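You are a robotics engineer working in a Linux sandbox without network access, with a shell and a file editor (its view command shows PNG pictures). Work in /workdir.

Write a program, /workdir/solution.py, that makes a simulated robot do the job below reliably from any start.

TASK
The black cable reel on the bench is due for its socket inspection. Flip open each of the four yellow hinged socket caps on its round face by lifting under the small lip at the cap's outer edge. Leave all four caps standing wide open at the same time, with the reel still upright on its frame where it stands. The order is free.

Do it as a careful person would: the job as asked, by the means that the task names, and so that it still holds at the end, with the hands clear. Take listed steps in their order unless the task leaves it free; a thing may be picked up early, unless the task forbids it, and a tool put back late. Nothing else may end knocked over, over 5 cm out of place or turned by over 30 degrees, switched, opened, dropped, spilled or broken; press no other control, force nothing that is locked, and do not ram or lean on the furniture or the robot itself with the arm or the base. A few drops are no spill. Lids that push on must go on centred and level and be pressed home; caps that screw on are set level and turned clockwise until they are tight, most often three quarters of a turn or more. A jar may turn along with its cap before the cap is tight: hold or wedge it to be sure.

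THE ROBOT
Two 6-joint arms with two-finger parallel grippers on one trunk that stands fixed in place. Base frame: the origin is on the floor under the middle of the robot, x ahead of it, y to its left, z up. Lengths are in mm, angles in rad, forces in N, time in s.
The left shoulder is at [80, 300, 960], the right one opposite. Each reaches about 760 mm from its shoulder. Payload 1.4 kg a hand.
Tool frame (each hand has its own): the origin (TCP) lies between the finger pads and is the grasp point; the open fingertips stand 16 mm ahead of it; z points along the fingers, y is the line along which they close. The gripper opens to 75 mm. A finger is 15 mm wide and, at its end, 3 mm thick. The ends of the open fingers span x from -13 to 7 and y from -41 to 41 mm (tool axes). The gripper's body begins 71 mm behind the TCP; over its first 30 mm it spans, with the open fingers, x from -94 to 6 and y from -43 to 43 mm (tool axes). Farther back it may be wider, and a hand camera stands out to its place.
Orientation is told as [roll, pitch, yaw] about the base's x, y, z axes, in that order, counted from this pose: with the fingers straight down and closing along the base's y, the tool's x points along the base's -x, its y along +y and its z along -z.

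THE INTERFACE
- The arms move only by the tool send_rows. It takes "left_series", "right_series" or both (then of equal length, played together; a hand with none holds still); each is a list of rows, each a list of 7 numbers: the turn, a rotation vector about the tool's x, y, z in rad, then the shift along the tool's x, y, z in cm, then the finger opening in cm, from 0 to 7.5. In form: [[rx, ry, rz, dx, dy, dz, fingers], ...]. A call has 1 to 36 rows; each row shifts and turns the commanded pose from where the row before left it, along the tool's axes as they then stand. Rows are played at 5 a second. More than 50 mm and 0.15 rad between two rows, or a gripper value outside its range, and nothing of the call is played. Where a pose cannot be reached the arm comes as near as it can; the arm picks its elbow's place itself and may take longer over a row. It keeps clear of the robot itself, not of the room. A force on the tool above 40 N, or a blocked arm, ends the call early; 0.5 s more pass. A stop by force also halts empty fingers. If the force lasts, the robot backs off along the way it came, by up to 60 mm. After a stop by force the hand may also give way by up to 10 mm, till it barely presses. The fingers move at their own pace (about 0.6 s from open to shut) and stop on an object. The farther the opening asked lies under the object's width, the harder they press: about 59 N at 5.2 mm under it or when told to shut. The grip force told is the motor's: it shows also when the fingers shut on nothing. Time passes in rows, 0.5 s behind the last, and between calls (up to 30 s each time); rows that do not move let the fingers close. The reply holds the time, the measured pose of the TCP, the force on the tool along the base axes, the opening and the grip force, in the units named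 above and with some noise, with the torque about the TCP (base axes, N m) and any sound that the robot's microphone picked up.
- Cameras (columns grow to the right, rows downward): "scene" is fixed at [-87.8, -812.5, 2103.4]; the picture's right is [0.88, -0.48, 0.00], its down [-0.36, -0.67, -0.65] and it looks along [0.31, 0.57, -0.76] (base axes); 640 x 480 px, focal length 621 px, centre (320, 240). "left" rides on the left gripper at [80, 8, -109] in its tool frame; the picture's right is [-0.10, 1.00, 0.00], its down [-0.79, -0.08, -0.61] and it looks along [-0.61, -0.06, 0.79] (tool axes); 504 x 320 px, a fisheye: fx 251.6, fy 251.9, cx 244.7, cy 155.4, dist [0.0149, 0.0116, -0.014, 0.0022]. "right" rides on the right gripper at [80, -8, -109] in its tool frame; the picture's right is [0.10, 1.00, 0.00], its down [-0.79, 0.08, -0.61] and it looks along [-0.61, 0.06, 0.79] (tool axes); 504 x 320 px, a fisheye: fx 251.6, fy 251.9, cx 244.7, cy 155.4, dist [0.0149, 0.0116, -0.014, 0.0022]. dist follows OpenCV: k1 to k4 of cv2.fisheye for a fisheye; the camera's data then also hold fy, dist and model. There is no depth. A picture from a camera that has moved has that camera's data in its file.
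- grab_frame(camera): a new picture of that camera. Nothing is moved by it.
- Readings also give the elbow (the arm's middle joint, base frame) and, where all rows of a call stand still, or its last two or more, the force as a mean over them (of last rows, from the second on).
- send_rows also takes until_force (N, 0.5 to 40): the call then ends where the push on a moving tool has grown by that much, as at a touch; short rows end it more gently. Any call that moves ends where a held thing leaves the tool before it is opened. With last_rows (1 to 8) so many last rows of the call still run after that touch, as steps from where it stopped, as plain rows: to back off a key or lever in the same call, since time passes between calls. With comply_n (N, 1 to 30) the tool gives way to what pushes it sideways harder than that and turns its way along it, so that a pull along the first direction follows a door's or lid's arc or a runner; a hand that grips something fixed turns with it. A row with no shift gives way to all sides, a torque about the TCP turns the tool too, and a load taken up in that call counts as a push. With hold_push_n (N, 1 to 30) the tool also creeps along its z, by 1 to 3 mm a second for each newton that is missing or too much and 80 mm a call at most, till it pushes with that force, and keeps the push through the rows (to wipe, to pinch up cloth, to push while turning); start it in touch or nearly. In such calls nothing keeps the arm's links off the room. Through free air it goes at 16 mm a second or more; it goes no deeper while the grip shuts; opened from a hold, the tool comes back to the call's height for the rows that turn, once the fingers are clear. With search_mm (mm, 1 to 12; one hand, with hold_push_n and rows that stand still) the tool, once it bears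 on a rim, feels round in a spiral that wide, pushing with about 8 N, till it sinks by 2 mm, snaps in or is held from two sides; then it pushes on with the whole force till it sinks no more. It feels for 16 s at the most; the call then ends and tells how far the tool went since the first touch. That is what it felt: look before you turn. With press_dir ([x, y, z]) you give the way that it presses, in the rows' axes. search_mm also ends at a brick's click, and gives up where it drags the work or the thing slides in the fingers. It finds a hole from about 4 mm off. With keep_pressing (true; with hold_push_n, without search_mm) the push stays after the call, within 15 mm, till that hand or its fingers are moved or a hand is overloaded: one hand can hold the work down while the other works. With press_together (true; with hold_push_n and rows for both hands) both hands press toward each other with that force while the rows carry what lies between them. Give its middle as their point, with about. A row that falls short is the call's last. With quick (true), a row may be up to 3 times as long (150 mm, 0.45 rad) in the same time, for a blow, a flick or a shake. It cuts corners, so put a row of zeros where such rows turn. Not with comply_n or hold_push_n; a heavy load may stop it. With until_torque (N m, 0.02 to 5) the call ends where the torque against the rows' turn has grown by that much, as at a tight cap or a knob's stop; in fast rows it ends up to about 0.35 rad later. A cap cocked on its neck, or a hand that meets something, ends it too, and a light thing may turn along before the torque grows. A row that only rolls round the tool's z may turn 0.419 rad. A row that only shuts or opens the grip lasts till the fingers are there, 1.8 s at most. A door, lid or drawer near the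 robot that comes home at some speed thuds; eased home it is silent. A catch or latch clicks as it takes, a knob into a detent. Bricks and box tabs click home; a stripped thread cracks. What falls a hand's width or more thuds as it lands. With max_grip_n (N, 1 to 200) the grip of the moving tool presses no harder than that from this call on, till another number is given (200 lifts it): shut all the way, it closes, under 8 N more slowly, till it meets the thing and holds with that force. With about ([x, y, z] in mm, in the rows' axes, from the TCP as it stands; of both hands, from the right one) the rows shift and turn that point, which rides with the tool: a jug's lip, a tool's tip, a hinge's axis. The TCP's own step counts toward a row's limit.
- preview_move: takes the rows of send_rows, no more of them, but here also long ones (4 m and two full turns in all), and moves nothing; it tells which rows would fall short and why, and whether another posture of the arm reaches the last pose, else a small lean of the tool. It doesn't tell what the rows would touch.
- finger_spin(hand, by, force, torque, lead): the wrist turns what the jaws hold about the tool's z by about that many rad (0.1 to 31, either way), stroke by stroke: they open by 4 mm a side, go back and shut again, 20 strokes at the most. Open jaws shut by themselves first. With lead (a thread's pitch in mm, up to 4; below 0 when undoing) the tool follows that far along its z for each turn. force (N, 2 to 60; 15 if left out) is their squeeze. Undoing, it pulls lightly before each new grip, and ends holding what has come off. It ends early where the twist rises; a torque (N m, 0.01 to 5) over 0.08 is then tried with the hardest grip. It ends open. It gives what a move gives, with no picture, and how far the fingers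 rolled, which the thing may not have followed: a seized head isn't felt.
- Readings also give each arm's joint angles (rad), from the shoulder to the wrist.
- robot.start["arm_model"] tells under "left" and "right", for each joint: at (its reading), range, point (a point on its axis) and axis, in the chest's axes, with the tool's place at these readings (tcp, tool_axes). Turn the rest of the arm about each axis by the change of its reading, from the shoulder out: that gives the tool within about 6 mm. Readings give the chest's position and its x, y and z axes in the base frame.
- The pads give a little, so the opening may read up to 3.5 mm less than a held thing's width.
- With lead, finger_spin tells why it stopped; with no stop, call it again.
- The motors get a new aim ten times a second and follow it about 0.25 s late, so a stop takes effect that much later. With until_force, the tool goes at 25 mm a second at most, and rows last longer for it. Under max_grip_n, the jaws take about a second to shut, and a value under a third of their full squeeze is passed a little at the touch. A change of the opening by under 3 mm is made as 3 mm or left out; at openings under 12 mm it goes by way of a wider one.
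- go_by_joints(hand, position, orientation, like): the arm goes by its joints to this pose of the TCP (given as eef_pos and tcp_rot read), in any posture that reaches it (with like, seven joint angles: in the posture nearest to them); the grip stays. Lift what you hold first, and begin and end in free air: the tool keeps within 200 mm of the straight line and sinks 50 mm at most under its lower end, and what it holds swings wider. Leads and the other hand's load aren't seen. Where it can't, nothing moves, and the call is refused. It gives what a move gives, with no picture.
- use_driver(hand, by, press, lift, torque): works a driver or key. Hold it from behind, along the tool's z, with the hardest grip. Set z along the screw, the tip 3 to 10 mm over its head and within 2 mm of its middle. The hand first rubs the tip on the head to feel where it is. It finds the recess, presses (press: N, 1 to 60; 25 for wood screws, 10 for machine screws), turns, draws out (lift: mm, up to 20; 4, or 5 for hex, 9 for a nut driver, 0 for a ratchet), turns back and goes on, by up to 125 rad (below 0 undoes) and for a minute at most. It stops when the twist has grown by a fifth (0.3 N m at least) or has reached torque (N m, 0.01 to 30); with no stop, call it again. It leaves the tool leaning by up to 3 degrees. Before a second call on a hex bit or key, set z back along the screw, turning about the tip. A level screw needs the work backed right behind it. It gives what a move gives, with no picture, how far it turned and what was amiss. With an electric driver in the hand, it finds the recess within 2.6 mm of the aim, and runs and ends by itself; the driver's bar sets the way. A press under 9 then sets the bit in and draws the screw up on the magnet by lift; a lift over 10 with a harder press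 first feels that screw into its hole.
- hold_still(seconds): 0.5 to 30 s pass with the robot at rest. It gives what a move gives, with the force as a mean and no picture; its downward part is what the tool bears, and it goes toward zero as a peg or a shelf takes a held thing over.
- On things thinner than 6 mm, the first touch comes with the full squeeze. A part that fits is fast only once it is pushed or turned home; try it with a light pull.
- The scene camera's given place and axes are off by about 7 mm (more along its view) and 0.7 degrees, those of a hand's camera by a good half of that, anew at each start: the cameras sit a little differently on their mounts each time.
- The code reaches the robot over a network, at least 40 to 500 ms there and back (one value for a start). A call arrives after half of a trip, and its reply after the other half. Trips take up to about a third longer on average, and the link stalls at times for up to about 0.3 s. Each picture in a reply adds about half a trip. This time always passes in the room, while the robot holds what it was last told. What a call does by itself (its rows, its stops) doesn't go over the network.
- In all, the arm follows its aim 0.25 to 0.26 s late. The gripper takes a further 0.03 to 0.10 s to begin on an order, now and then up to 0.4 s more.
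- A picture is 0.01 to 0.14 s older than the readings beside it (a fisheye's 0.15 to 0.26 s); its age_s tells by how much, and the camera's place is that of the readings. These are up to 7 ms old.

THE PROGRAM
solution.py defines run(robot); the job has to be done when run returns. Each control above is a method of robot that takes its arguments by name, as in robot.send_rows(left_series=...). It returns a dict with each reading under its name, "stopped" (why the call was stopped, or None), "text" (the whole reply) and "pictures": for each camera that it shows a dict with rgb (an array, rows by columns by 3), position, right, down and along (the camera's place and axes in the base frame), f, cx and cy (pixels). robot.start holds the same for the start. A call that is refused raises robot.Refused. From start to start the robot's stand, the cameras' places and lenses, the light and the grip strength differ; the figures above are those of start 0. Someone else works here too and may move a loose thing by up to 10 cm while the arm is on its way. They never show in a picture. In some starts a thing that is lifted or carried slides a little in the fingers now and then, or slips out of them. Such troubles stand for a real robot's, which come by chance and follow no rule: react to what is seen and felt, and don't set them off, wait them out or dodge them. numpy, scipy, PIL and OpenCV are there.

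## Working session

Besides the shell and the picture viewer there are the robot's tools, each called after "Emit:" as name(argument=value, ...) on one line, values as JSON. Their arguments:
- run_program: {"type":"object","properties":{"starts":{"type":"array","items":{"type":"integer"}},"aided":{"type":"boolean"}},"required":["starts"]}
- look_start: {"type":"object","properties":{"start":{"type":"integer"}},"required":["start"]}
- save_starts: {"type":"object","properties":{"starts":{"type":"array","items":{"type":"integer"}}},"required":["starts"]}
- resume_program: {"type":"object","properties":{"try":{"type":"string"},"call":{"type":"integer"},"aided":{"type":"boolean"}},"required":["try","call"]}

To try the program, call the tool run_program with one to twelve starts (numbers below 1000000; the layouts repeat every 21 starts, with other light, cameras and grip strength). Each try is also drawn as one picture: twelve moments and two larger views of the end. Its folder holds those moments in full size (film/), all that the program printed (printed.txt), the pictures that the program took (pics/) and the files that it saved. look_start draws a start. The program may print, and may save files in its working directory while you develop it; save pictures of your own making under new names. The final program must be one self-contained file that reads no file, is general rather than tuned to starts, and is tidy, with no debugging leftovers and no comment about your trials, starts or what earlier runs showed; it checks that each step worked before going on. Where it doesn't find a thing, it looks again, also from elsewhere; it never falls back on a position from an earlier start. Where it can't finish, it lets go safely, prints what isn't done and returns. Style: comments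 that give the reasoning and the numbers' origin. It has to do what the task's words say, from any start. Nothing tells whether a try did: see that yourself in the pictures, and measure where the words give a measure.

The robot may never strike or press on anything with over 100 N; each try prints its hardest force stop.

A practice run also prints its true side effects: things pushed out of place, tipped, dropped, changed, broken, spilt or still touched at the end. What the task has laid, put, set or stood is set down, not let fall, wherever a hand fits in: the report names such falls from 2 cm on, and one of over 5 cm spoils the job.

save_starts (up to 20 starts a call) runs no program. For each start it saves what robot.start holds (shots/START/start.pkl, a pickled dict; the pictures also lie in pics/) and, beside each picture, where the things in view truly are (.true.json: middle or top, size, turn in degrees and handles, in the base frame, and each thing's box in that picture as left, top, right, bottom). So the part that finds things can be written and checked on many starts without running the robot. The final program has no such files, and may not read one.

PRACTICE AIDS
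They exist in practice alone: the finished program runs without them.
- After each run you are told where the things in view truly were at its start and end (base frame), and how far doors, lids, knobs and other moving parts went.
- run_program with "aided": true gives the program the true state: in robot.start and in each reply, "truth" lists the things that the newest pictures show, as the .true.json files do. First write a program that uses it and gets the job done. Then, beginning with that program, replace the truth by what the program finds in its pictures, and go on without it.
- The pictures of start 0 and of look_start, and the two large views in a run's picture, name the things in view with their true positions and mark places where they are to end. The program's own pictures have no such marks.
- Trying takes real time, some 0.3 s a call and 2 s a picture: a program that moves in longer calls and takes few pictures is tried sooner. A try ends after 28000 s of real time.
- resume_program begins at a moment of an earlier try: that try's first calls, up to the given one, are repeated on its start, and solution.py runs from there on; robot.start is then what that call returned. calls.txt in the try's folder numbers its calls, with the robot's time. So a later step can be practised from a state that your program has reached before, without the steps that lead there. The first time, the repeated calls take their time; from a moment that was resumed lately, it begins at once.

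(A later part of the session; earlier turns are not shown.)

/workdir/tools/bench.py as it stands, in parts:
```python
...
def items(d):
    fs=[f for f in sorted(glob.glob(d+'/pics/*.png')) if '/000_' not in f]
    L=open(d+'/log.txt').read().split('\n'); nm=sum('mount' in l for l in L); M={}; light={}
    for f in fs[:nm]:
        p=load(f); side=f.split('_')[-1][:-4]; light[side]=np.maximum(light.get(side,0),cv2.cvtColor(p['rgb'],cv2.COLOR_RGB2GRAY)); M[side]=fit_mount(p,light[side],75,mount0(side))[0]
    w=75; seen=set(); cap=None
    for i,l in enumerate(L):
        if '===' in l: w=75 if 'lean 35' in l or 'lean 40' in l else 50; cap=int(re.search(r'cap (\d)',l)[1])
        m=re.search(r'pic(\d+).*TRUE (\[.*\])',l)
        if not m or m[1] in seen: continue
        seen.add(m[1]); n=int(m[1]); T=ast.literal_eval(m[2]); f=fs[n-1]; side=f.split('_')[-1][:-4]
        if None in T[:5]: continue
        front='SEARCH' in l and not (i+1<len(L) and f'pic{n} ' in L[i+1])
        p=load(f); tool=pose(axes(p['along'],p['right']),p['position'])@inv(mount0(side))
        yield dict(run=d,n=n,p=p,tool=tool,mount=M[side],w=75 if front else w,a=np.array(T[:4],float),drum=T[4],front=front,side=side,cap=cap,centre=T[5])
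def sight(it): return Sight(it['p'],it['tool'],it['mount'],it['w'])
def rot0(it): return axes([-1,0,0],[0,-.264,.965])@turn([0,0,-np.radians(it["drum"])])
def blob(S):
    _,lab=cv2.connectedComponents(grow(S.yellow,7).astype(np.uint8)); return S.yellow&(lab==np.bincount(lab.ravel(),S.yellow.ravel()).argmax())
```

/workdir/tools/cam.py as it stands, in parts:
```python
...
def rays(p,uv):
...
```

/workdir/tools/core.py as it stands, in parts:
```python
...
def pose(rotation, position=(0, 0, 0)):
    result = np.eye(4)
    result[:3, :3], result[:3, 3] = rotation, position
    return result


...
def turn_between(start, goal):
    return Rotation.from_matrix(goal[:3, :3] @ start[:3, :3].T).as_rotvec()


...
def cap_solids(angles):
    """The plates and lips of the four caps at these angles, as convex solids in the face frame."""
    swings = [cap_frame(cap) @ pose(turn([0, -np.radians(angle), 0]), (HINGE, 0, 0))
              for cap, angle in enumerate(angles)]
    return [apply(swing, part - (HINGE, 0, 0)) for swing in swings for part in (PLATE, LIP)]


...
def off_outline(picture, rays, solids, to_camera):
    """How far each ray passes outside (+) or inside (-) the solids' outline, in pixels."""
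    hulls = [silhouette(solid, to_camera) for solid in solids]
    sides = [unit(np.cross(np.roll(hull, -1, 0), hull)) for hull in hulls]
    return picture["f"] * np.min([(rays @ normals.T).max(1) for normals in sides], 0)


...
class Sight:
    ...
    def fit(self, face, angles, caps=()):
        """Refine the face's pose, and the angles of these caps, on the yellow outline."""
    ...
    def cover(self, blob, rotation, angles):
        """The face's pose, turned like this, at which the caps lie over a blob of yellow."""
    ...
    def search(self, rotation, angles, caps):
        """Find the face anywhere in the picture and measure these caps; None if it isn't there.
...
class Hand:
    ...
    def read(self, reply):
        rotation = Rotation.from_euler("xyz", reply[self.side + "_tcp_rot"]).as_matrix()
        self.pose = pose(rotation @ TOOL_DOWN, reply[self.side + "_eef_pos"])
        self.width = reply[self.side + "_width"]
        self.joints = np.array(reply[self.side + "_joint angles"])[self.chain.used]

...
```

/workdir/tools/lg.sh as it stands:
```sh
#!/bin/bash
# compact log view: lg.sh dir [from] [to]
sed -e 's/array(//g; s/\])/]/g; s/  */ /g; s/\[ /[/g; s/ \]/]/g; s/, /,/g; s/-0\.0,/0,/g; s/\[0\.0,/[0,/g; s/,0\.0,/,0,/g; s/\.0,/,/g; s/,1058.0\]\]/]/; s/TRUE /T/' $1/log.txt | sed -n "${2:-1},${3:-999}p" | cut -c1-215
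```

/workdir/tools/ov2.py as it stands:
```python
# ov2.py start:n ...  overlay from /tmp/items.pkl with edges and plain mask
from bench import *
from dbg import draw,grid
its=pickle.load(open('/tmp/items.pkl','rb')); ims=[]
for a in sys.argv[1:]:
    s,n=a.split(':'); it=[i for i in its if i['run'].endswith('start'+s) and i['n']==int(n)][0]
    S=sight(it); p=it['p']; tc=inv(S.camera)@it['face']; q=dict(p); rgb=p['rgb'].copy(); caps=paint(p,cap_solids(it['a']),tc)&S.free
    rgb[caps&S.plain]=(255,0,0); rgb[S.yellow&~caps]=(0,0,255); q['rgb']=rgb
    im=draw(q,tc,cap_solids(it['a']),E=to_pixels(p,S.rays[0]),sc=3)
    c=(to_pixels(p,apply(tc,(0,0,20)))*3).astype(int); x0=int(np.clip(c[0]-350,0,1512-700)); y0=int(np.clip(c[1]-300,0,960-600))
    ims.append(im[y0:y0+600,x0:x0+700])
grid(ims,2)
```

```bash
cd /workdir && for s in 0 1 2; do echo "--- $s"; bash tools/lg.sh runs/011_start$s | sed 's/ read \[[^]]*\]//; s/,\[6[0-9][0-9],[0-9]*\]$//' ; done
```

```text
--- 0
 3.6 mount [2.3 1.6 8.7] 0.95
 7.7 mount [-2.4 -0.7 0.8] 0.97
 9.8 SEARCH pic3 None 0.100/0.58 0.054/0.67 0.289/0.34 T[0.1,0,0,0,0.2,[643,80] 3.3s
 17.0 SEARCH pic4 ([560.6,94.2,1058.7],[-0.05,-0.4,0.91],[0.,0.,0.,0.]) 0.095/0.62 0.034/0.76 0.262/0.45 T[0.1,0,0,0,0.2,[643,80] 3.2s
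 23.6 FRONT pic5 right [571.1 84. 1047.6] [0.03,-0.29,0.96] q 0.000/0.96 [0. 0. 0. 0.] T[0.1,0,0,0,0.2
 23.6 === cap 2 at 0 left tilt 20 lean 35 cam -0.41 room 0.25 clear 24
 29.4 SEARCH pic6 ([566.8,65.3,1044.3],[0.02,-0.27,0.96],[0.,0.,0.,0.]) 0.000/0.73 0.333/0.34 0.296/0.26 T[0.1,0,0,0,0.2,[643,80] 2.2s
 35.6 pic7 goal [65. 85.] tip [68.3 14.7 89.5] F [-2.2 -2.9 5.7] q 0.000/0.98 [0. 0. 0. 0.] T[0.1,0,0,0,0.2
 37.2 pic8 goal [65. 85.] tip [64.2 2.1 85.2] F [4.2 2.4 -3.4] q 0.000/0.98 [0. 0. 0. 0.] T[0.1,0,0,0,0.2
 39.6 pic9 goal [86.3 24.5] tip [88.2 2. 24.9] F [0.8 0.8 3.2] q 0.000/0.95 [0. 0. 0. 0.] T[0.1,0,0,0,0.2
 41.9 pic10 goal [86.3 8.5] tip [87.1 0.6 7.9] F [-0.9 -0.6 3.1] q 0.000/0.93 [0. 0. 0. 0.] T[0.1,0,0,0,0.2
 44.2 pic11 goal [80.3 -1.5] tip [82. -0.3 -0.8] F [-2. -1.1 3.8] q 0.000/0.90 [0. 0. 0. 0.] T[0.1,0,0,0,0.1
 46.4 pic12 goal [69.8 -1.] tip [79.6 -0.1 -0.2] F [3.2 -0.9 -0.1] q 0.000/0.91 [0. 0. 0. 0.] T[0.1,0,0.1,0,0.1
 49.9 pic13 goal [58. 21.6] tip [72.7 0.5 22.8] F [5.1 0.4 -2.6] q 0.000/0.80 [0. 0. 25.3 0.] T[0.1,0,26.4,0,0.1
 53.4 pic14 goal [43.2 39.2] tip [44.9 0.5 40.2] F [2.1 0.9 -3.5] q 0.000/0.93 [0. 0. 62.1 0.] T[0.1,0,63.9,0,0.1
 56.7 withdraw from [21.1 0.7 46.9] F [4.2 -1.5 3.7]
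 62.6 FRONT pic15 left [571.9 78. 1044.6] [0.01,-0.27,0.96] q 0.006/0.96 [0. 0. 95. 0.] T[0.1,0,95,0,0.1
 62.6 === cap 0 at 0 left tilt 40 lean 0 cam -0.27 room 0.15 clear 173
 67.4 pic16 goal [65. 85.] tip [67.7 -7.3 82.5] F [-2.3 0.8 1.7] q 0.001/0.82 [0. 0. 95. 0.] T[0.1,0,95,0,0.1
 70.0 pic17 goal [86.3 24.5] tip [86.2 -1.4 22.9] F [-7.8 2.3 7.6] q 0.000/0.72 [0. 0. 95. 0.] T[0.1,0,95,0,0.1
 72.1 pic18 goal [86.3 8.5] tip [86.4 -0.1 8.2] F [-5.7 2.7 5.8] q 0.000/0.67 [0. 0. 95. 0.] T[0.1,0,95,0,0.1
 74.5 pic19 goal [80.3 -1.5] tip [81. -0.9 -0.8] F [-2.4 0.9 4.] q 0.000/0.68 [0. 0. 95. 0.] T[0.1,0,95,0,0.1
 76.9 pic20 goal [69.8 -1.] tip [76.9 -2.3 -1.6] F [7.4 -5.1 -6.5] q 0.000/0.72 [0. 0. 95. 0.] T[1.6,0,94.9,0,0.2
 80.3 pic21 goal [58. 21.6] tip [61. 0.8 20.9] F [4.3 -1.5 -3.8] q 0.001/0.75 [32.3 0. 95. 0.] T[33,0,94.8,0,0
 83.4 pic22 goal [43.2 39.2] tip [39.8 1. 38.9] F [2.3 -2.2 -4.3] q 0.014/0.81 [65.2 0. 95. 0.] T[68.1,0,94.8,0,0
 86.6 withdraw from [20.3 -0.8 43.9] F [4.1 -2.5 -3.2]
 92.4 FRONT pic23 left [571. 77.2 1044.9] [0.04,-0.27,0.96] q 0.003/0.98 [95. 0. 95. 0.] T[95,0,94.7,0,0
 92.4 === cap 1 at 0 left tilt 40 lean 0 cam -0.96 room 0.32 clear 76
 95.6 pic24 goal [65. 85.] tip [65. 5. 82.4] F [-0.1 -1.1 0.9] q 0.000/0.93 [95. 0. 95. 0.] T[95,0,94.7,0,0
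 97.9 pic25 goal [86.3 24.5] tip [83. 3.8 24.1] F [-0.5 2.4 7.6] q 0.000/0.92 [95. 0. 95. 0.] T[95,0,94.7,0,0
 100.2 pic26 goal [86.3 8.5] tip [86.2 0.6 8.1] F [-0.4 1. 4.] q 0.002/0.88 [95. 0. 95. 0.] T[95,0,94.7,0,0
 102.5 pic27 goal [80.3 -1.5] tip [83.1 2.7 -0.8] F [1.9 1.5 4.4] q 0.002/0.89 [95. 0. 95. 0.] T[95,0,94.7,0,0
 105.0 pic28 goal [69.8 -1.] tip [78. 1.9 -1.3] F [4. 0.2 6.9] q 0.003/0.91 [95. 0. 95. 0.] T[95,1.4,94.6,0,-0.1
 108.2 pic29 goal [58. 21.6] tip [60. 0.1 21.1] F [0.2 0.4 -4.8] q 0.001/0.90 [95. 33.9 95. 0.] T[95,34.4,94.5,0,0
 111.4 pic30 goal [43.2 39.2] tip [41.9 0.6 39.2] F [-0.3 -0.8 -4.2] q 0.002/0.98 [95. 65.9 95. 0.] T[95,65.4,94.4,0,0
 114.6 withdraw from [19.6 3.5 44.2] F [3.8 1.3 5.4]
 119.3 FRONT pic31 left [571.9 77. 1044.8] [-0.01,-0.28,0.96] q 0.014/0.98 [95. 95. 95. 0.] T[95,95,94.3,0,0
 119.3 === cap 3 at 0 right tilt 40 lean 15 cam -0.97 room 0.36 clear 34
 123.9 SEARCH pic32 ([566. ,99.5,1058.9],[-0.01,-0.27,0.96],[95.,95.,95.,0.]) 0.000/0.94 0.179/0.51 0.248/0.40 T[95,95,94.3,0,0,[644,79] 1.6s
 128.7 pic33 goal [65. 85.] tip [46.3 -4.2 86.2] F [2.4 2.8 2.1] q 0.000/0.95 [95. 95. 95. 0.] T[95,95,94.3,0,0
 130.5 pic34 goal [65. 85.] tip [63.9 -6.8 85.1] F [-0.2 -1.6 0.9] q 0.000/0.98 [95. 95. 95. 0.] T[95,95,94.3,0,0
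 132.5 pic35 goal [86.3 24.5] tip [85.9 0.9 21.5] F [2.5 -0.3 4.5] q 0.000/0.93 [95. 95. 95. 0.] T[95,95,94.3,0,0
 134.4 pic36 goal [86.3 8.5] tip [85.4 0.2 6.6] F [1.4 0.1 4.7] q 0.005/0.91 [95. 95. 95. 0.] T[95,95,94.3,0,0
 136.3 pic37 goal [80.3 -1.5] tip [82.4 1.2 0.9] F [6.4 0.7 11.1] q 0.005/0.90 [95. 95. 95. 0.] T[95,95,94.3,0,0.6
 138.6 pic38 goal [69.8 -1.] tip [76.4 -0.1 -2.7] F [6. 1.4 7.7] q 0.003/0.95 [95. 95. 95. 0.] T[95,95,94.2,4,1.6
 141.9 pic39 goal [58. 21.6] tip [59.4 -5.5 23.8] F [-2.1 -0.7 -4.8] q 0.002/0.89 [95. 95. 95. 36.8] T[95,95,91.3,37.8,1.5
 144.9 pic40 goal [43.2 39.2] tip [44.4 -1.9 38.6] F [-1.4 -0.9 -4.5] q 0.002/0.96 [95. 95. 95. 62.9] T[95,95,91.2,63.3,1.4
 148.1 withdraw from [21.2 -1.2 44.2] F [5. 0.2 3.5]
 152.7 FRONT pic41 right [566.1 83.8 1047.] [-0.02,-0.31,0.95] q 0.022/0.97 [95. 95. 95. 95.] T[95,95,91.1,95,1.3
--- 1
 4.5 mount [1.9 0.5 10.1] 0.97
 9.3 mount [-0.3 -3. 4.] 0.97
 11.4 SEARCH pic3 None 0.053/0.65 0.098/0.60 0.263/0.39 T[0.1,0,0,0,None,None] 3.1s
 18.3 SEARCH pic4 ([714.6,96.3,1047.8],[0.01,-0.41,0.91],[0.,0.,0.,0.]) 0.108/0.65 0.009/0.90 0.246/0.49 T[0.1,0,0,0,None,None] 2.8s
 25.5 FRONT pic5 left [714.6 96.3 1047.8] [0.01,-0.41,0.91] q 0.000/0.96 UNSEEN [0. 0. 0. 0.] T[0.1,0,0,0,0.2,[743,80]
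 29.4 SEARCH pic6 ([681.4,65.5,1042.8],[0.04,-0.25,0.97],[0.,0.,0.,0.]) 0.000/0.78 0.252/0.44 0.218/0.38 T[0.1,0,0,0,None,None] 3.4s
 35.6 FRONT pic7 left [670.9 80.6 1047.2] [0.01,-0.24,0.97] q 0.000/0.96 [0. 0. 0. 0.] T[0.1,0,0,0,0.2,[743,80]
 35.6 === cap 2 at 0 left tilt 20 lean 35 cam -0.39 room 0.32 clear 20
 40.4 pic8 goal [65. 85.] tip [70.6 2.7 83.1] F [-2.5 -0.9 5.9] q 0.000/0.98 [0. 0. 0. 0.] T[0.1,0,0,0,0.2,[743,80]
 42.8 pic9 goal [86.3 24.5] tip [86.2 0.1 24.7] F [-2.3 -0.2 7.] q 0.000/0.93 [0. 0. 0. 0.] T[0.1,0,0,0,0.2,[743,80]
 45.1 pic10 goal [86.3 8.5] tip [85. -0.8 8.1] F [-1.7 -1.3 5.9] q 0.000/0.94 [0. 0. 0. 0.] T[0.1,0,0,0,0.2,[743,80]
 47.2 pic11 goal [80.3 -1.5] tip [80.1 -1.4 -1.3] F [-0.6 -2.2 6.2] q 0.001/0.90 [0. 0. 0. 0.] T[0.1,0,0,0,0.1,[743,80]
 49.6 pic12 goal [69.8 -1.] tip [79.3 -0.2 -1.3] F [2.9 0.2 -0.3] q 0.001/0.89 [0. 0. 0. 0.] T[0.1,0,0,0,-0.3,[743,80]
 53.0 pic13 goal [58. 21.6] tip [71.8 0.5 21.2] F [2.1 -0.8 -5.1] q 0.000/0.79 [0. 0. 25.8 0.] T[0.1,0,26.5,0,-0.3,[743,80]
 56.4 pic14 goal [43.2 39.2] tip [49. 2.2 39.] F [1.8 0.6 -4.5] q 0.000/0.93 [0. 0. 57.4 0.] T[0.1,0,58.7,0,-0.3,[743,80]
 59.7 withdraw from [21.6 1.6 46.5] F [4.6 0.2 -1.1]
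 65.5 FRONT pic15 left [670.8 79.8 1047.1] [0.01,-0.24,0.97] q 0.001/0.99 [0. 0. 95. 0.] T[0.1,0,95,0,-0.3,[743,80]
 65.5 === cap 0 at 0 left tilt 25 lean 0 cam -0.24 room 0.17 clear 143
 70.3 pic16 goal [65. 85.] tip [66. -7. 86.4] F [-2. 1.2 2.7] q 0.000/0.92 [0. 0. 95. 0.] T[0.1,0,95,0,-0.3,[743,80]
 72.6 pic17 goal [86.3 24.5] tip [85.9 0.7 22.5] F [-5.1 2.5 8.3] q 0.000/0.74 [0. 0. 95. 0.] T[0.1,0,95,0,-0.3,[743,80]
 74.8 pic18 goal [86.3 8.5] tip [86.8 -0.7 8.4] F [-3.9 2.2 6.8] q 0.000/0.79 [0. 0. 95. 0.] T[0.1,0,95,0,-0.3,[743,80]
 77.0 pic19 goal [80.3 -1.5] tip [80.2 -0.5 -0.9] F [-3.1 1.9 6.6] q 0.000/0.77 [0. 0. 95. 0.] T[0.1,0,95,0,-0.3,[743,80]
 79.2 pic20 goal [69.8 -1.] tip [77.9 -0.6 -2.] F [4.7 -2.5 -4.5] q 0.001/0.76 [0. 0. 95. 0.] T[1,0,95,0,-0.2,[743,80]
 82.7 pic21 goal [58. 21.6] tip [63.9 0.8 20.3] F [3.6 -2.5 -6.4] q 0.000/0.84 [33. 0. 95. 0.] T[35.5,0,94.9,0,-0.2,[743,80]
 85.7 pic22 goal [43.2 39.2] tip [40.4 -2.3 35.1] F [3.4 -2.8 -8.2] q 0.002/0.89 [64.1 0. 95. 0.] T[70.3,0,90.7,0,-0.2,[743,80]
 89.1 withdraw from [21.1 -0.4 46.] F [1.7 -0.4 -0.3]
 95.3 FRONT pic23 left [670.9 79.8 1047.7] [0.03,-0.24,0.97] q 0.001/0.99 [95. 0. 95. 0.] T[95,0,90.6,0,-0.2,[743,80]
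 95.3 === cap 1 at 0 left tilt 40 lean 0 cam -0.97 room 0.28 clear 70
 98.7 pic24 goal [65. 85.] tip [67.6 4.9 83.2] F [-0.7 -0.6 1.] q 0.001/0.93 [95. 0. 95. 0.] T[95,0,90.6,0,-0.2,[743,80]
 101.0 pic25 goal [86.3 24.5] tip [86.4 0.4 22.9] F [-0.6 2.5 8.1] q 0.008/0.85 [95. 0. 95. 0.] T[95,0,90.6,0,-0.2,[743,80]
 102.9 pic26 goal [86.3 8.5] tip [86.2 0.6 8.] F [-1.2 2.2 9.5] q 0.009/0.81 [95. 0. 95. 0.] T[95,0,90.6,0,-0.2,[743,80]
 105.0 pic27 goal [80.3 -1.5] tip [84. 0.7 -0.9] F [0.9 1.6 8.4] q 0.011/0.83 [95. 0. 95. 0.] T[95,0,90.6,0,-0.2,[743,80]
 107.4 pic28 goal [69.8 -1.] tip [78.6 0.3 -1.2] F [2.5 -2.3 2.4] q 0.009/0.83 [95. 0. 95. 0.] T[95,0.5,90.6,0,-0.1,[743,79]
 110.7 pic29 goal [58. 21.6] tip [54.7 3.2 21.] F [-0.5 -0.6 -2.9] q 0.007/0.87 [95. 38.6 95. 0.] T[95,39.1,90.5,0,-0.1,[743,79]
 113.5 pic30 goal [43.2 39.2] tip [41.7 3. 40.] F [-0.4 -0.8 -6.6] q 0.008/0.92 [95. 66.8 95. 0.] T[95,66.3,90.4,0,-0.1,[743,79]
 116.6 withdraw from [19.9 -0.4 45.6] F [4.1 1.4 6.5]
 121.3 FRONT pic31 left [667.6 80.8 1047.] [-0.06,-0.24,0.97] q 0.012/0.96 [95. 95. 95. 0.] T[95,95,90.3,0,-0.1,[743,79]
 121.3 === cap 3 at 0 right tilt 40 lean 15 cam -0.99 room 0.33 clear 31
 126.5 SEARCH pic32 ([701.4,86.5,1048.5],[-0.02,-0.32,0.95],[95.,95.,95.,0.]) 0.007/0.84 0.074/0.76 0.349/0.55 T[95,95,90.3,0,None,None] 1.6s
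 131.4 pic33 goal [65. 85.] tip [62.2 -3.6 55.2] F [3.8 2.1 4.7] q 0.000/0.91 [95. 95. 95. 0.] T[95,95,90.3,0,-0.1,[743,79]
 133.2 pic34 goal [65. 85.] tip [63.7 1.4 84.1] F [-1.8 -1.6 -5.8] q 0.000/0.91 [95. 95. 95. 0.] T[95,95,90.3,0,-0.1,[743,79]
 135.3 pic35 goal [86.3 24.5] tip [88.8 -7.9 24.8] F [2.8 -0.1 6.] q 0.002/0.92 [95. 95. 95. 0.] T[95,95,90.3,0,-0.1,[743,79]
 136.9 pic36 goal [86.3 24.5] tip [86.8 -0.6 22.] F [2. -1.7 0.2] q 0.002/0.92 [95. 95. 95. 0.] T[95,95,90.3,0,-0.1,[743,79]
 138.7 pic37 goal [86.3 8.5] tip [87.1 3.1 7.5] F [3.6 -1.7 11.1] q 0.002/0.92 [95. 95. 95. 0.] T[95,95,90.3,0,-0.1,[743,79]
 140.7 pic38 goal [80.3 -1.5] tip [82.6 1.7 0.2] F [6.7 0.5 11.7] q 0.002/0.88 [95. 95. 95. 0.] T[95,95,90.3,0,0.7,[744,79]
 142.9 pic39 goal [69.8 -1.] tip [75. -0.4 -3.8] F [7.5 0.6 11.2] q 0.007/0.93 [95. 95. 95. 0.] T[95,95,90.2,5.4,1.1,[744,80]
 146.0 pic40 goal [58. 21.6] tip [56. -3.7 22.4] F [-2.8 -0.2 -5.8] q 0.003/0.92 [95. 95. 95. 38.8] T[95,95,90.1,40,1,[744,80]
 148.6 pic41 goal [43.2 39.2] tip [43.1 -3.2 38.5] F [-2.5 -0.4 -6.] q 0.003/0.94 [95. 95. 95. 64.1] T[95,95,90.1,64.1,1,[744,80]
 151.7 withdraw from [20.7 0.6 43.8] F [6.6 -0.3 6.]
 159.3 SEARCH pic42 None 0.040/0.84 0.426/0.31 0.296/0.41 T[95,95,90,95,0.9,[744,80] 3.2s
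 159.3 FRONT pic42 left [670.6 80.4 1044.9] [0.1,-0.36,0.93] q 0.296/0.41 UNSEEN [95. 95. 95. 95.] T[95,95,90,95,0.9,[744,80]
 166.2 SEARCH pic43 ([702.4,54. ,1039.],[0.1,-0.32,0.94],[95. ,95. ,83.8,95.]) 0.000/0.73 0.085/0.60 0.082/0.61 T[95,95,90,95,None,None] 2.4s
 171.5 FRONT pic44 left [702.4 54. 1039.] [0.1,-0.32,0.94] q 0.039/0.83 UNSEEN [95. 95. 83.8 95.] T[95,95,90,95,0.9,[744,80]
 175.5 SEARCH pic45 ([721.7,43.5,1038.5],[0.09,-0.3,0.95],[95. ,95. ,72.3,84.9]) 0.005/0.70 0.077/0.60 0.079/0.55 T[95,95,90,95,None,None] 2.3s
 180.9 SEARCH pic46 ([666.8,79.6,1045.8],[0.03,-0.26,0.97],[95. ,95. ,72.3,95.]) 0.001/0.98 0.202/0.47 0.233/0.47 T[95,95,90,95,0.9,[744,80] 3.0s
 180.9 FRONT pic46 left [721.7 43.5 1038.5] [0.09,-0.3,0.95] q 0.233/0.47 UNSEEN [95. 95. 72.3 84.9] T[95,95,90,95,0.9,[744,80]
 187.9 SEARCH pic47 ([761.8,22.1,1034.4],[0.09,-0.28,0.95],[95. ,95. ,65. ,74.2]) 0.021/0.69 0.086/0.61 0.093/0.56 T[95,95,90,95,None,None] 2.1s
--- 2
 4.4 mount [-3.7 5. 1.2] 0.99
 8.9 mount [-0.3 -3.9 -3.] 0.98
 10.8 SEARCH pic3 ([618.2,62. ,1020.3],[-0.03,-0.11,0.99],[9.3,0. ,0. ,78.1]) 0.022/0.71 0.161/0.45 0.283/0.42 T[0.1,0,0,0,0.2,None] 3.2s
 16.4 FRONT pic4 left [632.6 80.8 1024.2] [0.03,-0.27,0.96] q 0.002/0.97 [0. 0. 9.1 0.] T[0.1,0,0,0,0.2
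 16.4 === cap 2 at 9 left tilt 20 lean 35 cam -0.39 room 0.25 clear 26
 21.1 pic5 goal [65. 85.] tip [74.3 -0.8 86.] F [-2.4 -0.4 3.7] q 0.000/0.98 [0. 0. 0. 0.] T[0.1,0,0,0,0.2
 23.4 pic6 goal [86.3 24.5] tip [90.9 2.5 24.3] F [-1.4 -1.7 7.3] q 0.000/0.98 [0. 0. 0. 0.] T[0.1,0,0,0,0.2
 25.4 pic7 goal [86.3 8.5] tip [86.6 0.4 6.6] F [-2.2 -1.5 8.1] q 0.000/0.97 [0. 0. 0. 0.] T[0.1,0,0,0,0.2
 27.4 pic8 goal [80.3 -1.5] tip [81.2 0.4 -1.5] F [-0.5 -0.6 7.2] q 0.000/0.92 [0. 0. 0. 0.] T[0.1,0,0,0,0.1
 29.6 pic9 goal [69.8 -1.] tip [80.5 -0.2 -1.4] F [3.1 0.4 0.9] q 0.000/0.93 [0. 0. 0. 0.] T[0.1,0,0,0,0.1
 31.9 pic10 goal [67.7 3.1] tip [79.2 -0.5 0.9] F [2.4 0.2 -5.] q 0.000/0.97 [0. 0. 0. 0.] T[0.1,0,3.2,0,0.1
 35.0 pic11 goal [58. 21.6] tip [73.7 0.1 21.2] F [1.8 0. -5.] q 0.000/0.88 [0. 0. 22.7 0.] T[0.1,0,25.3,0,0.1
 38.4 pic12 goal [43.2 39.2] tip [45.6 -0.2 39.2] F [1.7 0.3 -3.7] q 0.000/0.91 [0. 0. 61.1 0.] T[0.1,0,63.3,0,0
 41.2 withdraw from [22.2 1.1 47.5] F [3.6 -0.8 -0.7]
 47.0 FRONT pic13 left [625.6 84.7 1026.3] [0.06,-0.28,0.96] q 0.005/0.96 [0. 0. 95. 0.] T[0,0,95,0,0.1
 47.0 === cap 0 at 0 left tilt 30 lean 0 cam -0.28 room 0.18 clear 161
 51.6 pic14 goal [65. 85.] tip [66.3 -4.7 85.8] F [1. -1.7 -0.6] q 0.003/0.82 [0. 0. 95. 0.] T[0,0,95,0,0.1
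 53.8 pic15 goal [86.3 24.5] tip [81.1 -1.2 22.7] F [-7.4 3.2 8.9] q 0.000/0.75 [0. 0. 95. 0.] T[0,0,95,0,0.1
 55.6 pic16 goal [86.3 8.5] tip [84.1 1. 8.3] F [-5.4 2.3 6.5] q 0.000/0.70 [0. 0. 95. 0.] T[0,0,95,0,0.1
 57.6 pic17 goal [80.3 -1.5] tip [78.9 0.5 -0.6] F [-4.7 2.6 7.7] q 0.000/0.70 [0. 0. 95. 0.] T[0,0,95,0,0.1
 59.6 pic18 goal [69.8 -1.] tip [78.5 -0. -0.6] F [5.2 -2.5 -4.] q 0.000/0.73 [0. 0. 95. 0.] T[0.1,0,94.9,0,0.1
 62.9 pic19 goal [58. 21.6] tip [63.3 1.8 20.] F [3.6 -2.6 -5.7] q 0.000/0.76 [32.1 0. 95. 0.] T[35.3,0,94.8,0,0.1
 65.8 pic20 goal [43.2 39.2] tip [38.8 -2.5 41.6] F [4.4 -2.5 -6.6] q 0.005/0.85 [68.7 0. 95. 0.] T[70.2,0,94.8,0,0.1
 68.9 withdraw from [18.7 -1. 45.9] F [4.4 -2.9 -5.]
 74.6 FRONT pic21 left [626. 81.1 1025.1] [0.08,-0.28,0.96] q 0.009/0.98 [95. 0. 95. 0.] T[95,0,94.7,0,0.1
 74.6 === cap 1 at 0 left tilt 40 lean 0 cam -0.96 room 0.30 clear 85
 77.8 pic22 goal [65. 85.] tip [69.8 1. 86.2] F [-0.2 -3.2 -0.5] q 0.000/0.93 [95. 0. 95. 0.] T[95,0,94.7,0,0.1
 79.9 pic23 goal [86.3 24.5] tip [81. 6.4 22.6] F [-0.2 2.5 6.3] q 0.001/0.93 [95. 0. 95. 0.] T[95,0,94.7,0,0.1
 81.4 pic24 goal [86.3 24.5] tip [83.6 2.1 20.9] F [-1.5 1.5 -3.] q 0.001/0.91 [95. 0. 95. 0.] T[95,0,94.7,0,0.1
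 83.3 pic25 goal [86.3 8.5] tip [85.1 -0.5 9.2] F [-0.1 2.4 4.5] q 0.001/0.93 [95. 0. 95. 0.] T[95,0,94.7,0,0.1
 85.2 pic26 goal [80.3 -1.5] tip [82.6 0.2 -0.9] F [1.5 4.4 11.5] q 0.001/0.90 [95. 0. 95. 0.] T[95,0,94.7,0,0
 87.4 pic27 goal [69.8 -1.] tip [81.4 0.2 -0.6] F [5.5 -1.2 7.8] q 0.001/0.90 [95. 0. 95. 0.] T[95,0,94.6,0,-0.6
 89.6 pic28 goal [67.7 3.1] tip [78.3 0.4 -0.8] F [2.2 -2. 0.4] q 0.001/0.91 [95. 0. 95. 0.] T[95,1.3,94.6,0,-0.6
 92.6 pic29 goal [58. 21.6] tip [58.4 -0.1 20.5] F [-0.5 -0.1 -4.3] q 0.001/0.90 [95. 34.9 95. 0.] T[95,36.3,94.5,0,-0.5
 95.3 pic30 goal [43.2 39.2] tip [40.9 0.3 40.5] F [-1.5 0.3 -3.1] q 0.001/0.99 [95. 67.9 95. 0.] T[95,67.9,94.4,0,-0.5
 98.3 withdraw from [19.6 0.2 45.1] F [3.8 -0.2 3.1]
 103.0 FRONT pic31 left [625.8 83.8 1024.3] [0.05,-0.26,0.96] q 0.011/0.99 [95. 95. 95. 0.] T[95,95,94.3,0,-0.5
 103.0 === cap 3 at 0 right tilt 40 lean 15 cam -0.96 room 0.35 clear 44
 107.8 SEARCH pic32 ([634.6,90.9,1076.3],[0,-0.28,0.96],[95.,95.,95.,0.]) 0.000/0.90 0.171/0.48 0.246/0.47 T[95,95,94.3,0,-0.5,None] 1.4s
 112.1 pic33 goal [65. 85.] tip [55.5 4.9 64.3] F [2.2 2.2 1.8] q 0.000/0.97 [95. 95. 95. 0.] T[95,95,94.3,0,-0.5
 113.6 pic34 goal [65. 85.] tip [61.6 -8.2 87.5] F [-2.6 0.2 -1.7] q 0.000/0.97 [95. 95. 95. 0.] T[95,95,94.3,0,-0.5
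 115.6 pic35 goal [86.3 24.5] tip [88.5 1.5 21.1] F [2. 0.6 6.6] q 0.000/0.96 [95. 95. 95. 0.] T[95,95,94.3,0,-0.5
 117.1 pic36 goal [86.3 8.5] tip [85.9 0.3 7.1] F [3.6 -0.4 6.2] q 0.001/0.92 [95. 95. 95. 0.] T[95,95,94.3,0,-0.5
 118.9 pic37 goal [80.3 -1.5] tip [84.1 1.7 0.7] F [5.2 1.5 9.7] q 0.002/0.92 [95. 95. 95. 0.] T[95,95,94.3,0,0.5
 120.9 pic38 goal [69.8 -1.] tip [79. 1.5 -0.4] F [9.7 4.6 13.7] q 0.001/0.96 [95. 95. 95. 0.] T[95,95,94.3,1.6,1.6
 124.0 pic39 goal [58. 21.6] tip [58.5 -4.5 18.4] F [-2.6 -1.5 -5.] q 0.005/0.79 [95. 95. 95. 33.1] T[95,95,88,35.6,1.9
 126.6 pic40 goal [43.2 39.2] tip [42.3 -1.6 38.9] F [-2.8 -0.9 -5.3] q 0.002/0.93 [95. 95. 95. 65.9] T[95,95,88,66.1,1.8
 129.5 withdraw from [21.3 -1.2 43.7] F [4.4 0.9 5.]
 133.5 SEARCH pic41 None 0.083/0.81 0.359/0.37 0.382/0.29 T[95,95,87.9,95,1.7,[695,80] 3.2s
 133.5 FRONT pic41 right [608.9 83. 1071.2] [0,-0.36,0.93] q 0.382/0.29 UNSEEN [95. 95. 95. 95.] T[95,95,87.9,95,1.7
 140.9 SEARCH pic42 ([642.3,101.9,1079.4],[0,-0.36,0.93],[95.,95.,85.,95.]) 0.000/0.68 0.025/0.60 0.025/0.64 T[95,95,87.9,95,1.7,None] 2.3s
 147.0 SEARCH pic43 ([628.3,81. ,1024.1],[0.05,-0.3,0.95],[95.,95.,85.,95.]) 0.000/0.94 0.232/0.36 0.160/0.45 T[95,95,87.9,95,1.7,[695,80] 2.6s
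 147.0 FRONT pic43 left [642.3 101.9 1079.4] [0,-0.36,0.93] q 0.160/0.45 UNSEEN [95. 95. 85. 95.] T[95,95,87.9,95,1.7
 153.1 SEARCH pic44 ([631.8,53. ,1020.],[0.01,-0.3,0.96],[95. ,95. ,85.3,95.]) 0.001/0.82 0.077/0.62 0.079/0.64 T[95,95,87.9,95,1.7,None] 2.2s
 157.8 SEARCH pic45 None 0.058/0.82 0.271/0.39 0.280/0.38 T[95,95,87.9,95,1.7,[695,80] 2.8s
 157.8 FRONT pic45 left [631.8 53. 1020.] [0.01,-0.3,0.96] q 0.280/0.38 UNSEEN [95. 95. 85.3 95.] T[95,95,87.9,95,1.7
 164.2 SEARCH pic46 ([627.9,56.2,1024.],[0.02,-0.26,0.97],[95. ,95. ,85.8,95.]) 0.002/0.81 0.072/0.63 0.099/0.62 T[95,95,87.9,95,1.7,None] 2.2s
 168.7 SEARCH pic47 ([626.8,83.1,1023.8],[0.06,-0.3,0.95],[95.,95.,95.,95.]) 0.012/0.92 0.237/0.31 0.289/0.35 T[95,95,87.9,95,1.7,[695,80] 2.4s
 168.7 FRONT pic47 left [626.8 83.1 1023.8] [0.06,-0.3,0.95] q 0.289/0.35 [95. 95. 95. 95.] T[95,95,87.9,95,1.7
```

```bash
cd /workdir && python - <<'EOF'
s=open('tools/bench.py').read()
s=s.replace("front='SEARCH' in l and not (i+1<len(L) and f'pic{n} ' in L[i+1])","front='FRONT' in l or 'SEARCH' in l and not (i+1<len(L) and f'pic{n} goal' in L[i+1])")
s=s.replace("if None in T[:5]: continue","if None in T[:4]: continue\n        if T[4] is None: T[4]=0")
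s=s.replace("w=75 if 'lean 35' in l or 'lean 40' in l else 50;","w=int(re.search(r' w (\\d+)',l)[1]) if ' w ' in l else 75 if 'lean 35' in l or 'lean 40' in l else 50;")
open('tools/bench.py','w').write(s)
EOF
cat > tools/t8.py <<'EOF'
# reference poses for all front/far pictures: multi-start from the true angles
from bench import *
out=[]; rng=np.random.default_rng(0)
for d in sys.argv[1:]:
    for it in items(d):
        if not it['front']: continue
        S=sight(it); c=S.cover(blob(S),rot0(it),it['a']); fs=[]
        for k in range(5):
            f0=c.copy(); f0[:3,3]=S.camera[:3,3]+(c[:3,3]-S.camera[:3,3])*(1,1.05,.95,1.1,.9)[k]
            f=S.fit(f0,it['a']); f=S.fit(f.face,it['a']); f=S.fit(f.face,it['a'])
            r=S.rays[0]; tc=inv(S.camera)@f.face; dd=off_outline(S.picture,r,cap_solids(it['a']),tc); fs.append((np.sum(1/(1+(dd/.5)**2)),f))
        sc,f=max(fs,key=lambda x:x[0]); it['face']=f.face; it['q']=(f.mismatch,f.outlined); out.append(it)
        print(d[-10:],it['n'],it['side'][0],it['a'],f.face[:3,3],np.degrees(turn_between(pose(rot0(it)),f.face)),f'{f.mismatch:.3f}/{f.outlined:.2f} dist {norm(f.face[:3,3]-S.camera[:3,3]):.0f} cover {norm(c[:3,3]-S.camera[:3,3]):.0f}',[int(x[0]) for x in fs])
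pickle.dump(out,open('/tmp/items.pkl','wb'))
EOF
cp /tmp/items.pkl /tmp/items010.pkl; python tools/t8.py runs/011_start0 runs/011_start1 runs/011_start2; python tools/ov2.py 0:3 1:42 2:41 1:4
```

```text
011_start0 3 l [ 0.1  0.  -0.  -0. ] [ 567.3   64.8 1043.5] [-0.3  1.  -0.3] 0.000/0.74 dist 437 cover 436 [178, 177, 168, 160, 171]
011_start0 4 r [ 0.1  0.  -0.  -0. ] [ 568.   104.2 1058.7] [0.6 0.9 0.7] 0.000/0.87 dist 565 cover 562 [139, 138, 138, 128, 96]
011_start0 5 r [ 0.1  0.  -0.  -0. ] [ 571.    84.2 1048.5] [1.5 1.6 1.3] 0.000/0.96 dist 270 cover 272 [577, 577, 577, 577, 577]
011_start0 6 l [ 0.1  0.  -0.  -0. ] [ 567.2   65.1 1043.5] [-0.3  1.  -0.3] 0.000/0.73 dist 438 cover 438 [177, 175, 169, 155, 171]
011_start0 15 l [ 0.1  0.  95.  -0. ] [ 571.3   78.2 1043.6] [ 0.2  1.3 -1.4] 0.006/0.96 dist 262 cover 267 [440, 440, 440, 440, 440]
011_start0 23 l [95.   0.  94.7 -0. ] [ 570.5   78.  1043.6] [ 0.2  2.6 -0.9] 0.003/0.98 dist 264 cover 266 [291, 350, 350, 350, 349]
011_start0 31 l [95.  95.  94.3 -0. ] [ 568.3   78.4 1044.3] [ 0.6  0.5 -0.2] 0.008/1.00 dist 262 cover 267 [290, 290, 290, 290, 290]
011_start0 32 r [95.  95.  94.3 -0. ] [ 570.2  107.2 1059. ] [ 1.6 -0.5  1.7] 0.000/0.93 dist 568 cover 562 [111, 112, 109, 79, 58]
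011_start0 41 r [95.  95.  91.1 95. ] [ 571.5   83.4 1047.7] [ 1.5  1.6 -0.7] 0.005/1.00 dist 269 cover 280 [235, 253, 252, 250, 253]
011_start1 3 l [ 0.1  0.  -0.  -0. ] [ 680.5   67.8 1041.4] [-1.1  1.6  0.4] 0.000/0.79 dist 528 cover 536 [175, 156, 174, 160, 169]
011_start1 4 r [ 0.1  0.  -0.  -0. ] [ 706.2   87.4 1050.1] [ 6.   4.2 -2.8] 0.001/0.85 dist 645 cover 645 [125, 106, 119, 63, 45]
011_start1 5 l [ 0.1  0.  -0.  -0. ] [ 669.3   78.5 1048.1] [-1.3  0.8  0.4] 0.000/0.97 dist 218 cover 221 [653, 653, 653, 653, 653]
011_start1 6 l [ 0.1  0.  -0.  -0. ] [ 680.6   65.7 1042.1] [-1.2  1.   0.3] 0.000/0.78 dist 531 cover 537 [168, 152, 164, 157, 165]
011_start1 7 l [ 0.1  0.  -0.  -0. ] [ 670.7   79.2 1046.7] [-1.3  0.4  0.1] 0.000/0.96 dist 252 cover 253 [575, 575, 575, 575, 575]
011_start1 15 l [ 0.1  0.  95.  -0. ] [ 670.3   79.5 1046.3] [-1.2  0.6  0.5] 0.001/0.99 dist 263 cover 266 [490, 490, 490, 490, 490]
011_start1 23 l [95.   0.  90.6 -0. ] [ 670.5   79.4 1046.8] [-1.3  1.7 -0.1] 0.001/0.99 dist 265 cover 269 [359, 359, 359, 359, 359]
011_start1 31 l [95.  95.  90.3 -0. ] [ 671.7   79.4 1046.3] [-1.3  0.8 -0.9] 0.003/0.99 dist 266 cover 271 [313, 311, 311, 312, 311]
011_start1 32 r [95.  95.  90.3 -0. ] [ 702.8   85.3 1051.3] [ 5.7  3.1 -1.5] 0.000/0.88 dist 640 cover 644 [105, 80, 94, 56, 60]
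011_start1 42 l [95. 95. 90. 95.] [ 672.1   79.2 1045.4] [-1.2  0.4  0.8] 0.000/1.00 dist 262 cover 270 [241, 241, 241, 241, 242]
011_start1 43 l [95. 95. 90. 95.] [ 676.4   68.4 1042.9] [-1.1  0.4 -1.1] 0.000/0.78 dist 524 cover 581 [51, 33, 61, 23, 82]
011_start1 44 l [95. 95. 90. 95.] [ 669.5   79.9 1046.2] [-1.5  1.4 -0.7] 0.001/1.00 dist 232 cover 231 [257, 257, 257, 257, 257]
011_start1 45 l [95. 95. 90. 95.] [ 676.8   68.9 1042.7] [-0.6  0.2 -0.9] 0.000/0.77 dist 526 cover 583 [47, 33, 71, 27, 81]
011_start1 46 l [95. 95. 90. 95.] [ 666.6   79.2 1045. ] [-1.4  1.8 -0.6] 0.000/0.96 dist 216 cover 233 [163, 163, 163, 163, 163]
011_start1 47 l [95. 95. 90. 95.] [ 678.1   68.6 1042.4] [-0.4  0.1 -1.1] 0.000/0.80 dist 526 cover 577 [63, 36, 80, 28, 83]
011_start2 3 l [ 0.1  0.  -0.  -0. ] [ 617.5   61.2 1019.1] [-1.9  4.9  0.7] 0.002/0.76 dist 491 cover 502 [181, 180, 181, 147, 179]
011_start2 4 l [ 0.1  0.  -0.  -0. ] [ 631.    81.3 1023.8] [ 0.5  4.7 -0.4] 0.001/0.96 dist 276 cover 290 [487, 487, 487, 487, 487]
011_start2 13 l [ 0.  0. 95. -0.] [ 625.4   85.1 1025.5] [ 0.6  3.6 -0.1] 0.005/0.96 dist 252 cover 256 [436, 436, 436, 436, 436]
011_start2 21 l [95.   0.  94.7 -0. ] [ 625.4   81.4 1024.3] [ 0.8  3.1 -0.4] 0.007/0.96 dist 262 cover 259 [326, 326, 326, 326, 326]
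011_start2 31 l [95.  95.  94.3 -0. ] [ 623.7   84.  1023.8] [0.5 3.6 0.8] 0.008/1.00 dist 261 cover 267 [284, 284, 284, 284, 284]
011_start2 32 r [95.  95.  94.3 -0. ] [ 634.7   92.8 1077.6] [ 2.3 -1.2 -1.2] 0.000/0.90 dist 602 cover 607 [101, 92, 100, 56, 72]
011_start2 41 r [95.  95.  87.9 95. ] [ 613.4   86.8 1059. ] [ 5.1 -0.7 -0. ] 0.006/1.00 dist 266 cover 274 [229, 229, 229, 229, 229]
011_start2 42 r [95.  95.  87.9 95. ] [ 625.8   84.5 1080.2] [0.4 0.1 0.4] 0.001/0.68 dist 592 cover 639 [50, 34, 58, 27, 74]
011_start2 43 l [95.  95.  87.9 95. ] [ 626.6   80.9 1023.3] [ 0.6  3.4 -0.5] 0.000/0.94 dist 257 cover 278 [130, 128, 130, 48, 131]
011_start2 44 l [95.  95.  87.9 95. ] [ 623.7   58.3 1021.3] [-2.1  0.9 -0.5] 0.000/0.82 dist 497 cover 521 [76, 61, 79, 32, 75]
011_start2 45 l [95.  95.  87.9 95. ] [ 630.1   82.9 1022.9] [ 0.7  4.1 -1.6] 0.003/1.00 dist 265 cover 272 [211, 212, 211, 212, 211]
011_start2 46 l [95.  95.  87.9 95. ] [ 623.    60.6 1024.3] [-2.4  1.2 -0.5] 0.002/0.81 dist 497 cover 520 [79, 67, 83, 32, 83]
011_start2 47 l [95.  95.  87.9 95. ] [ 627.4   83.6 1022.9] [ 0.5  3.8 -1.7] 0.003/0.95 dist 269 cover 272 [151, 151, 151, 152, 151]
```

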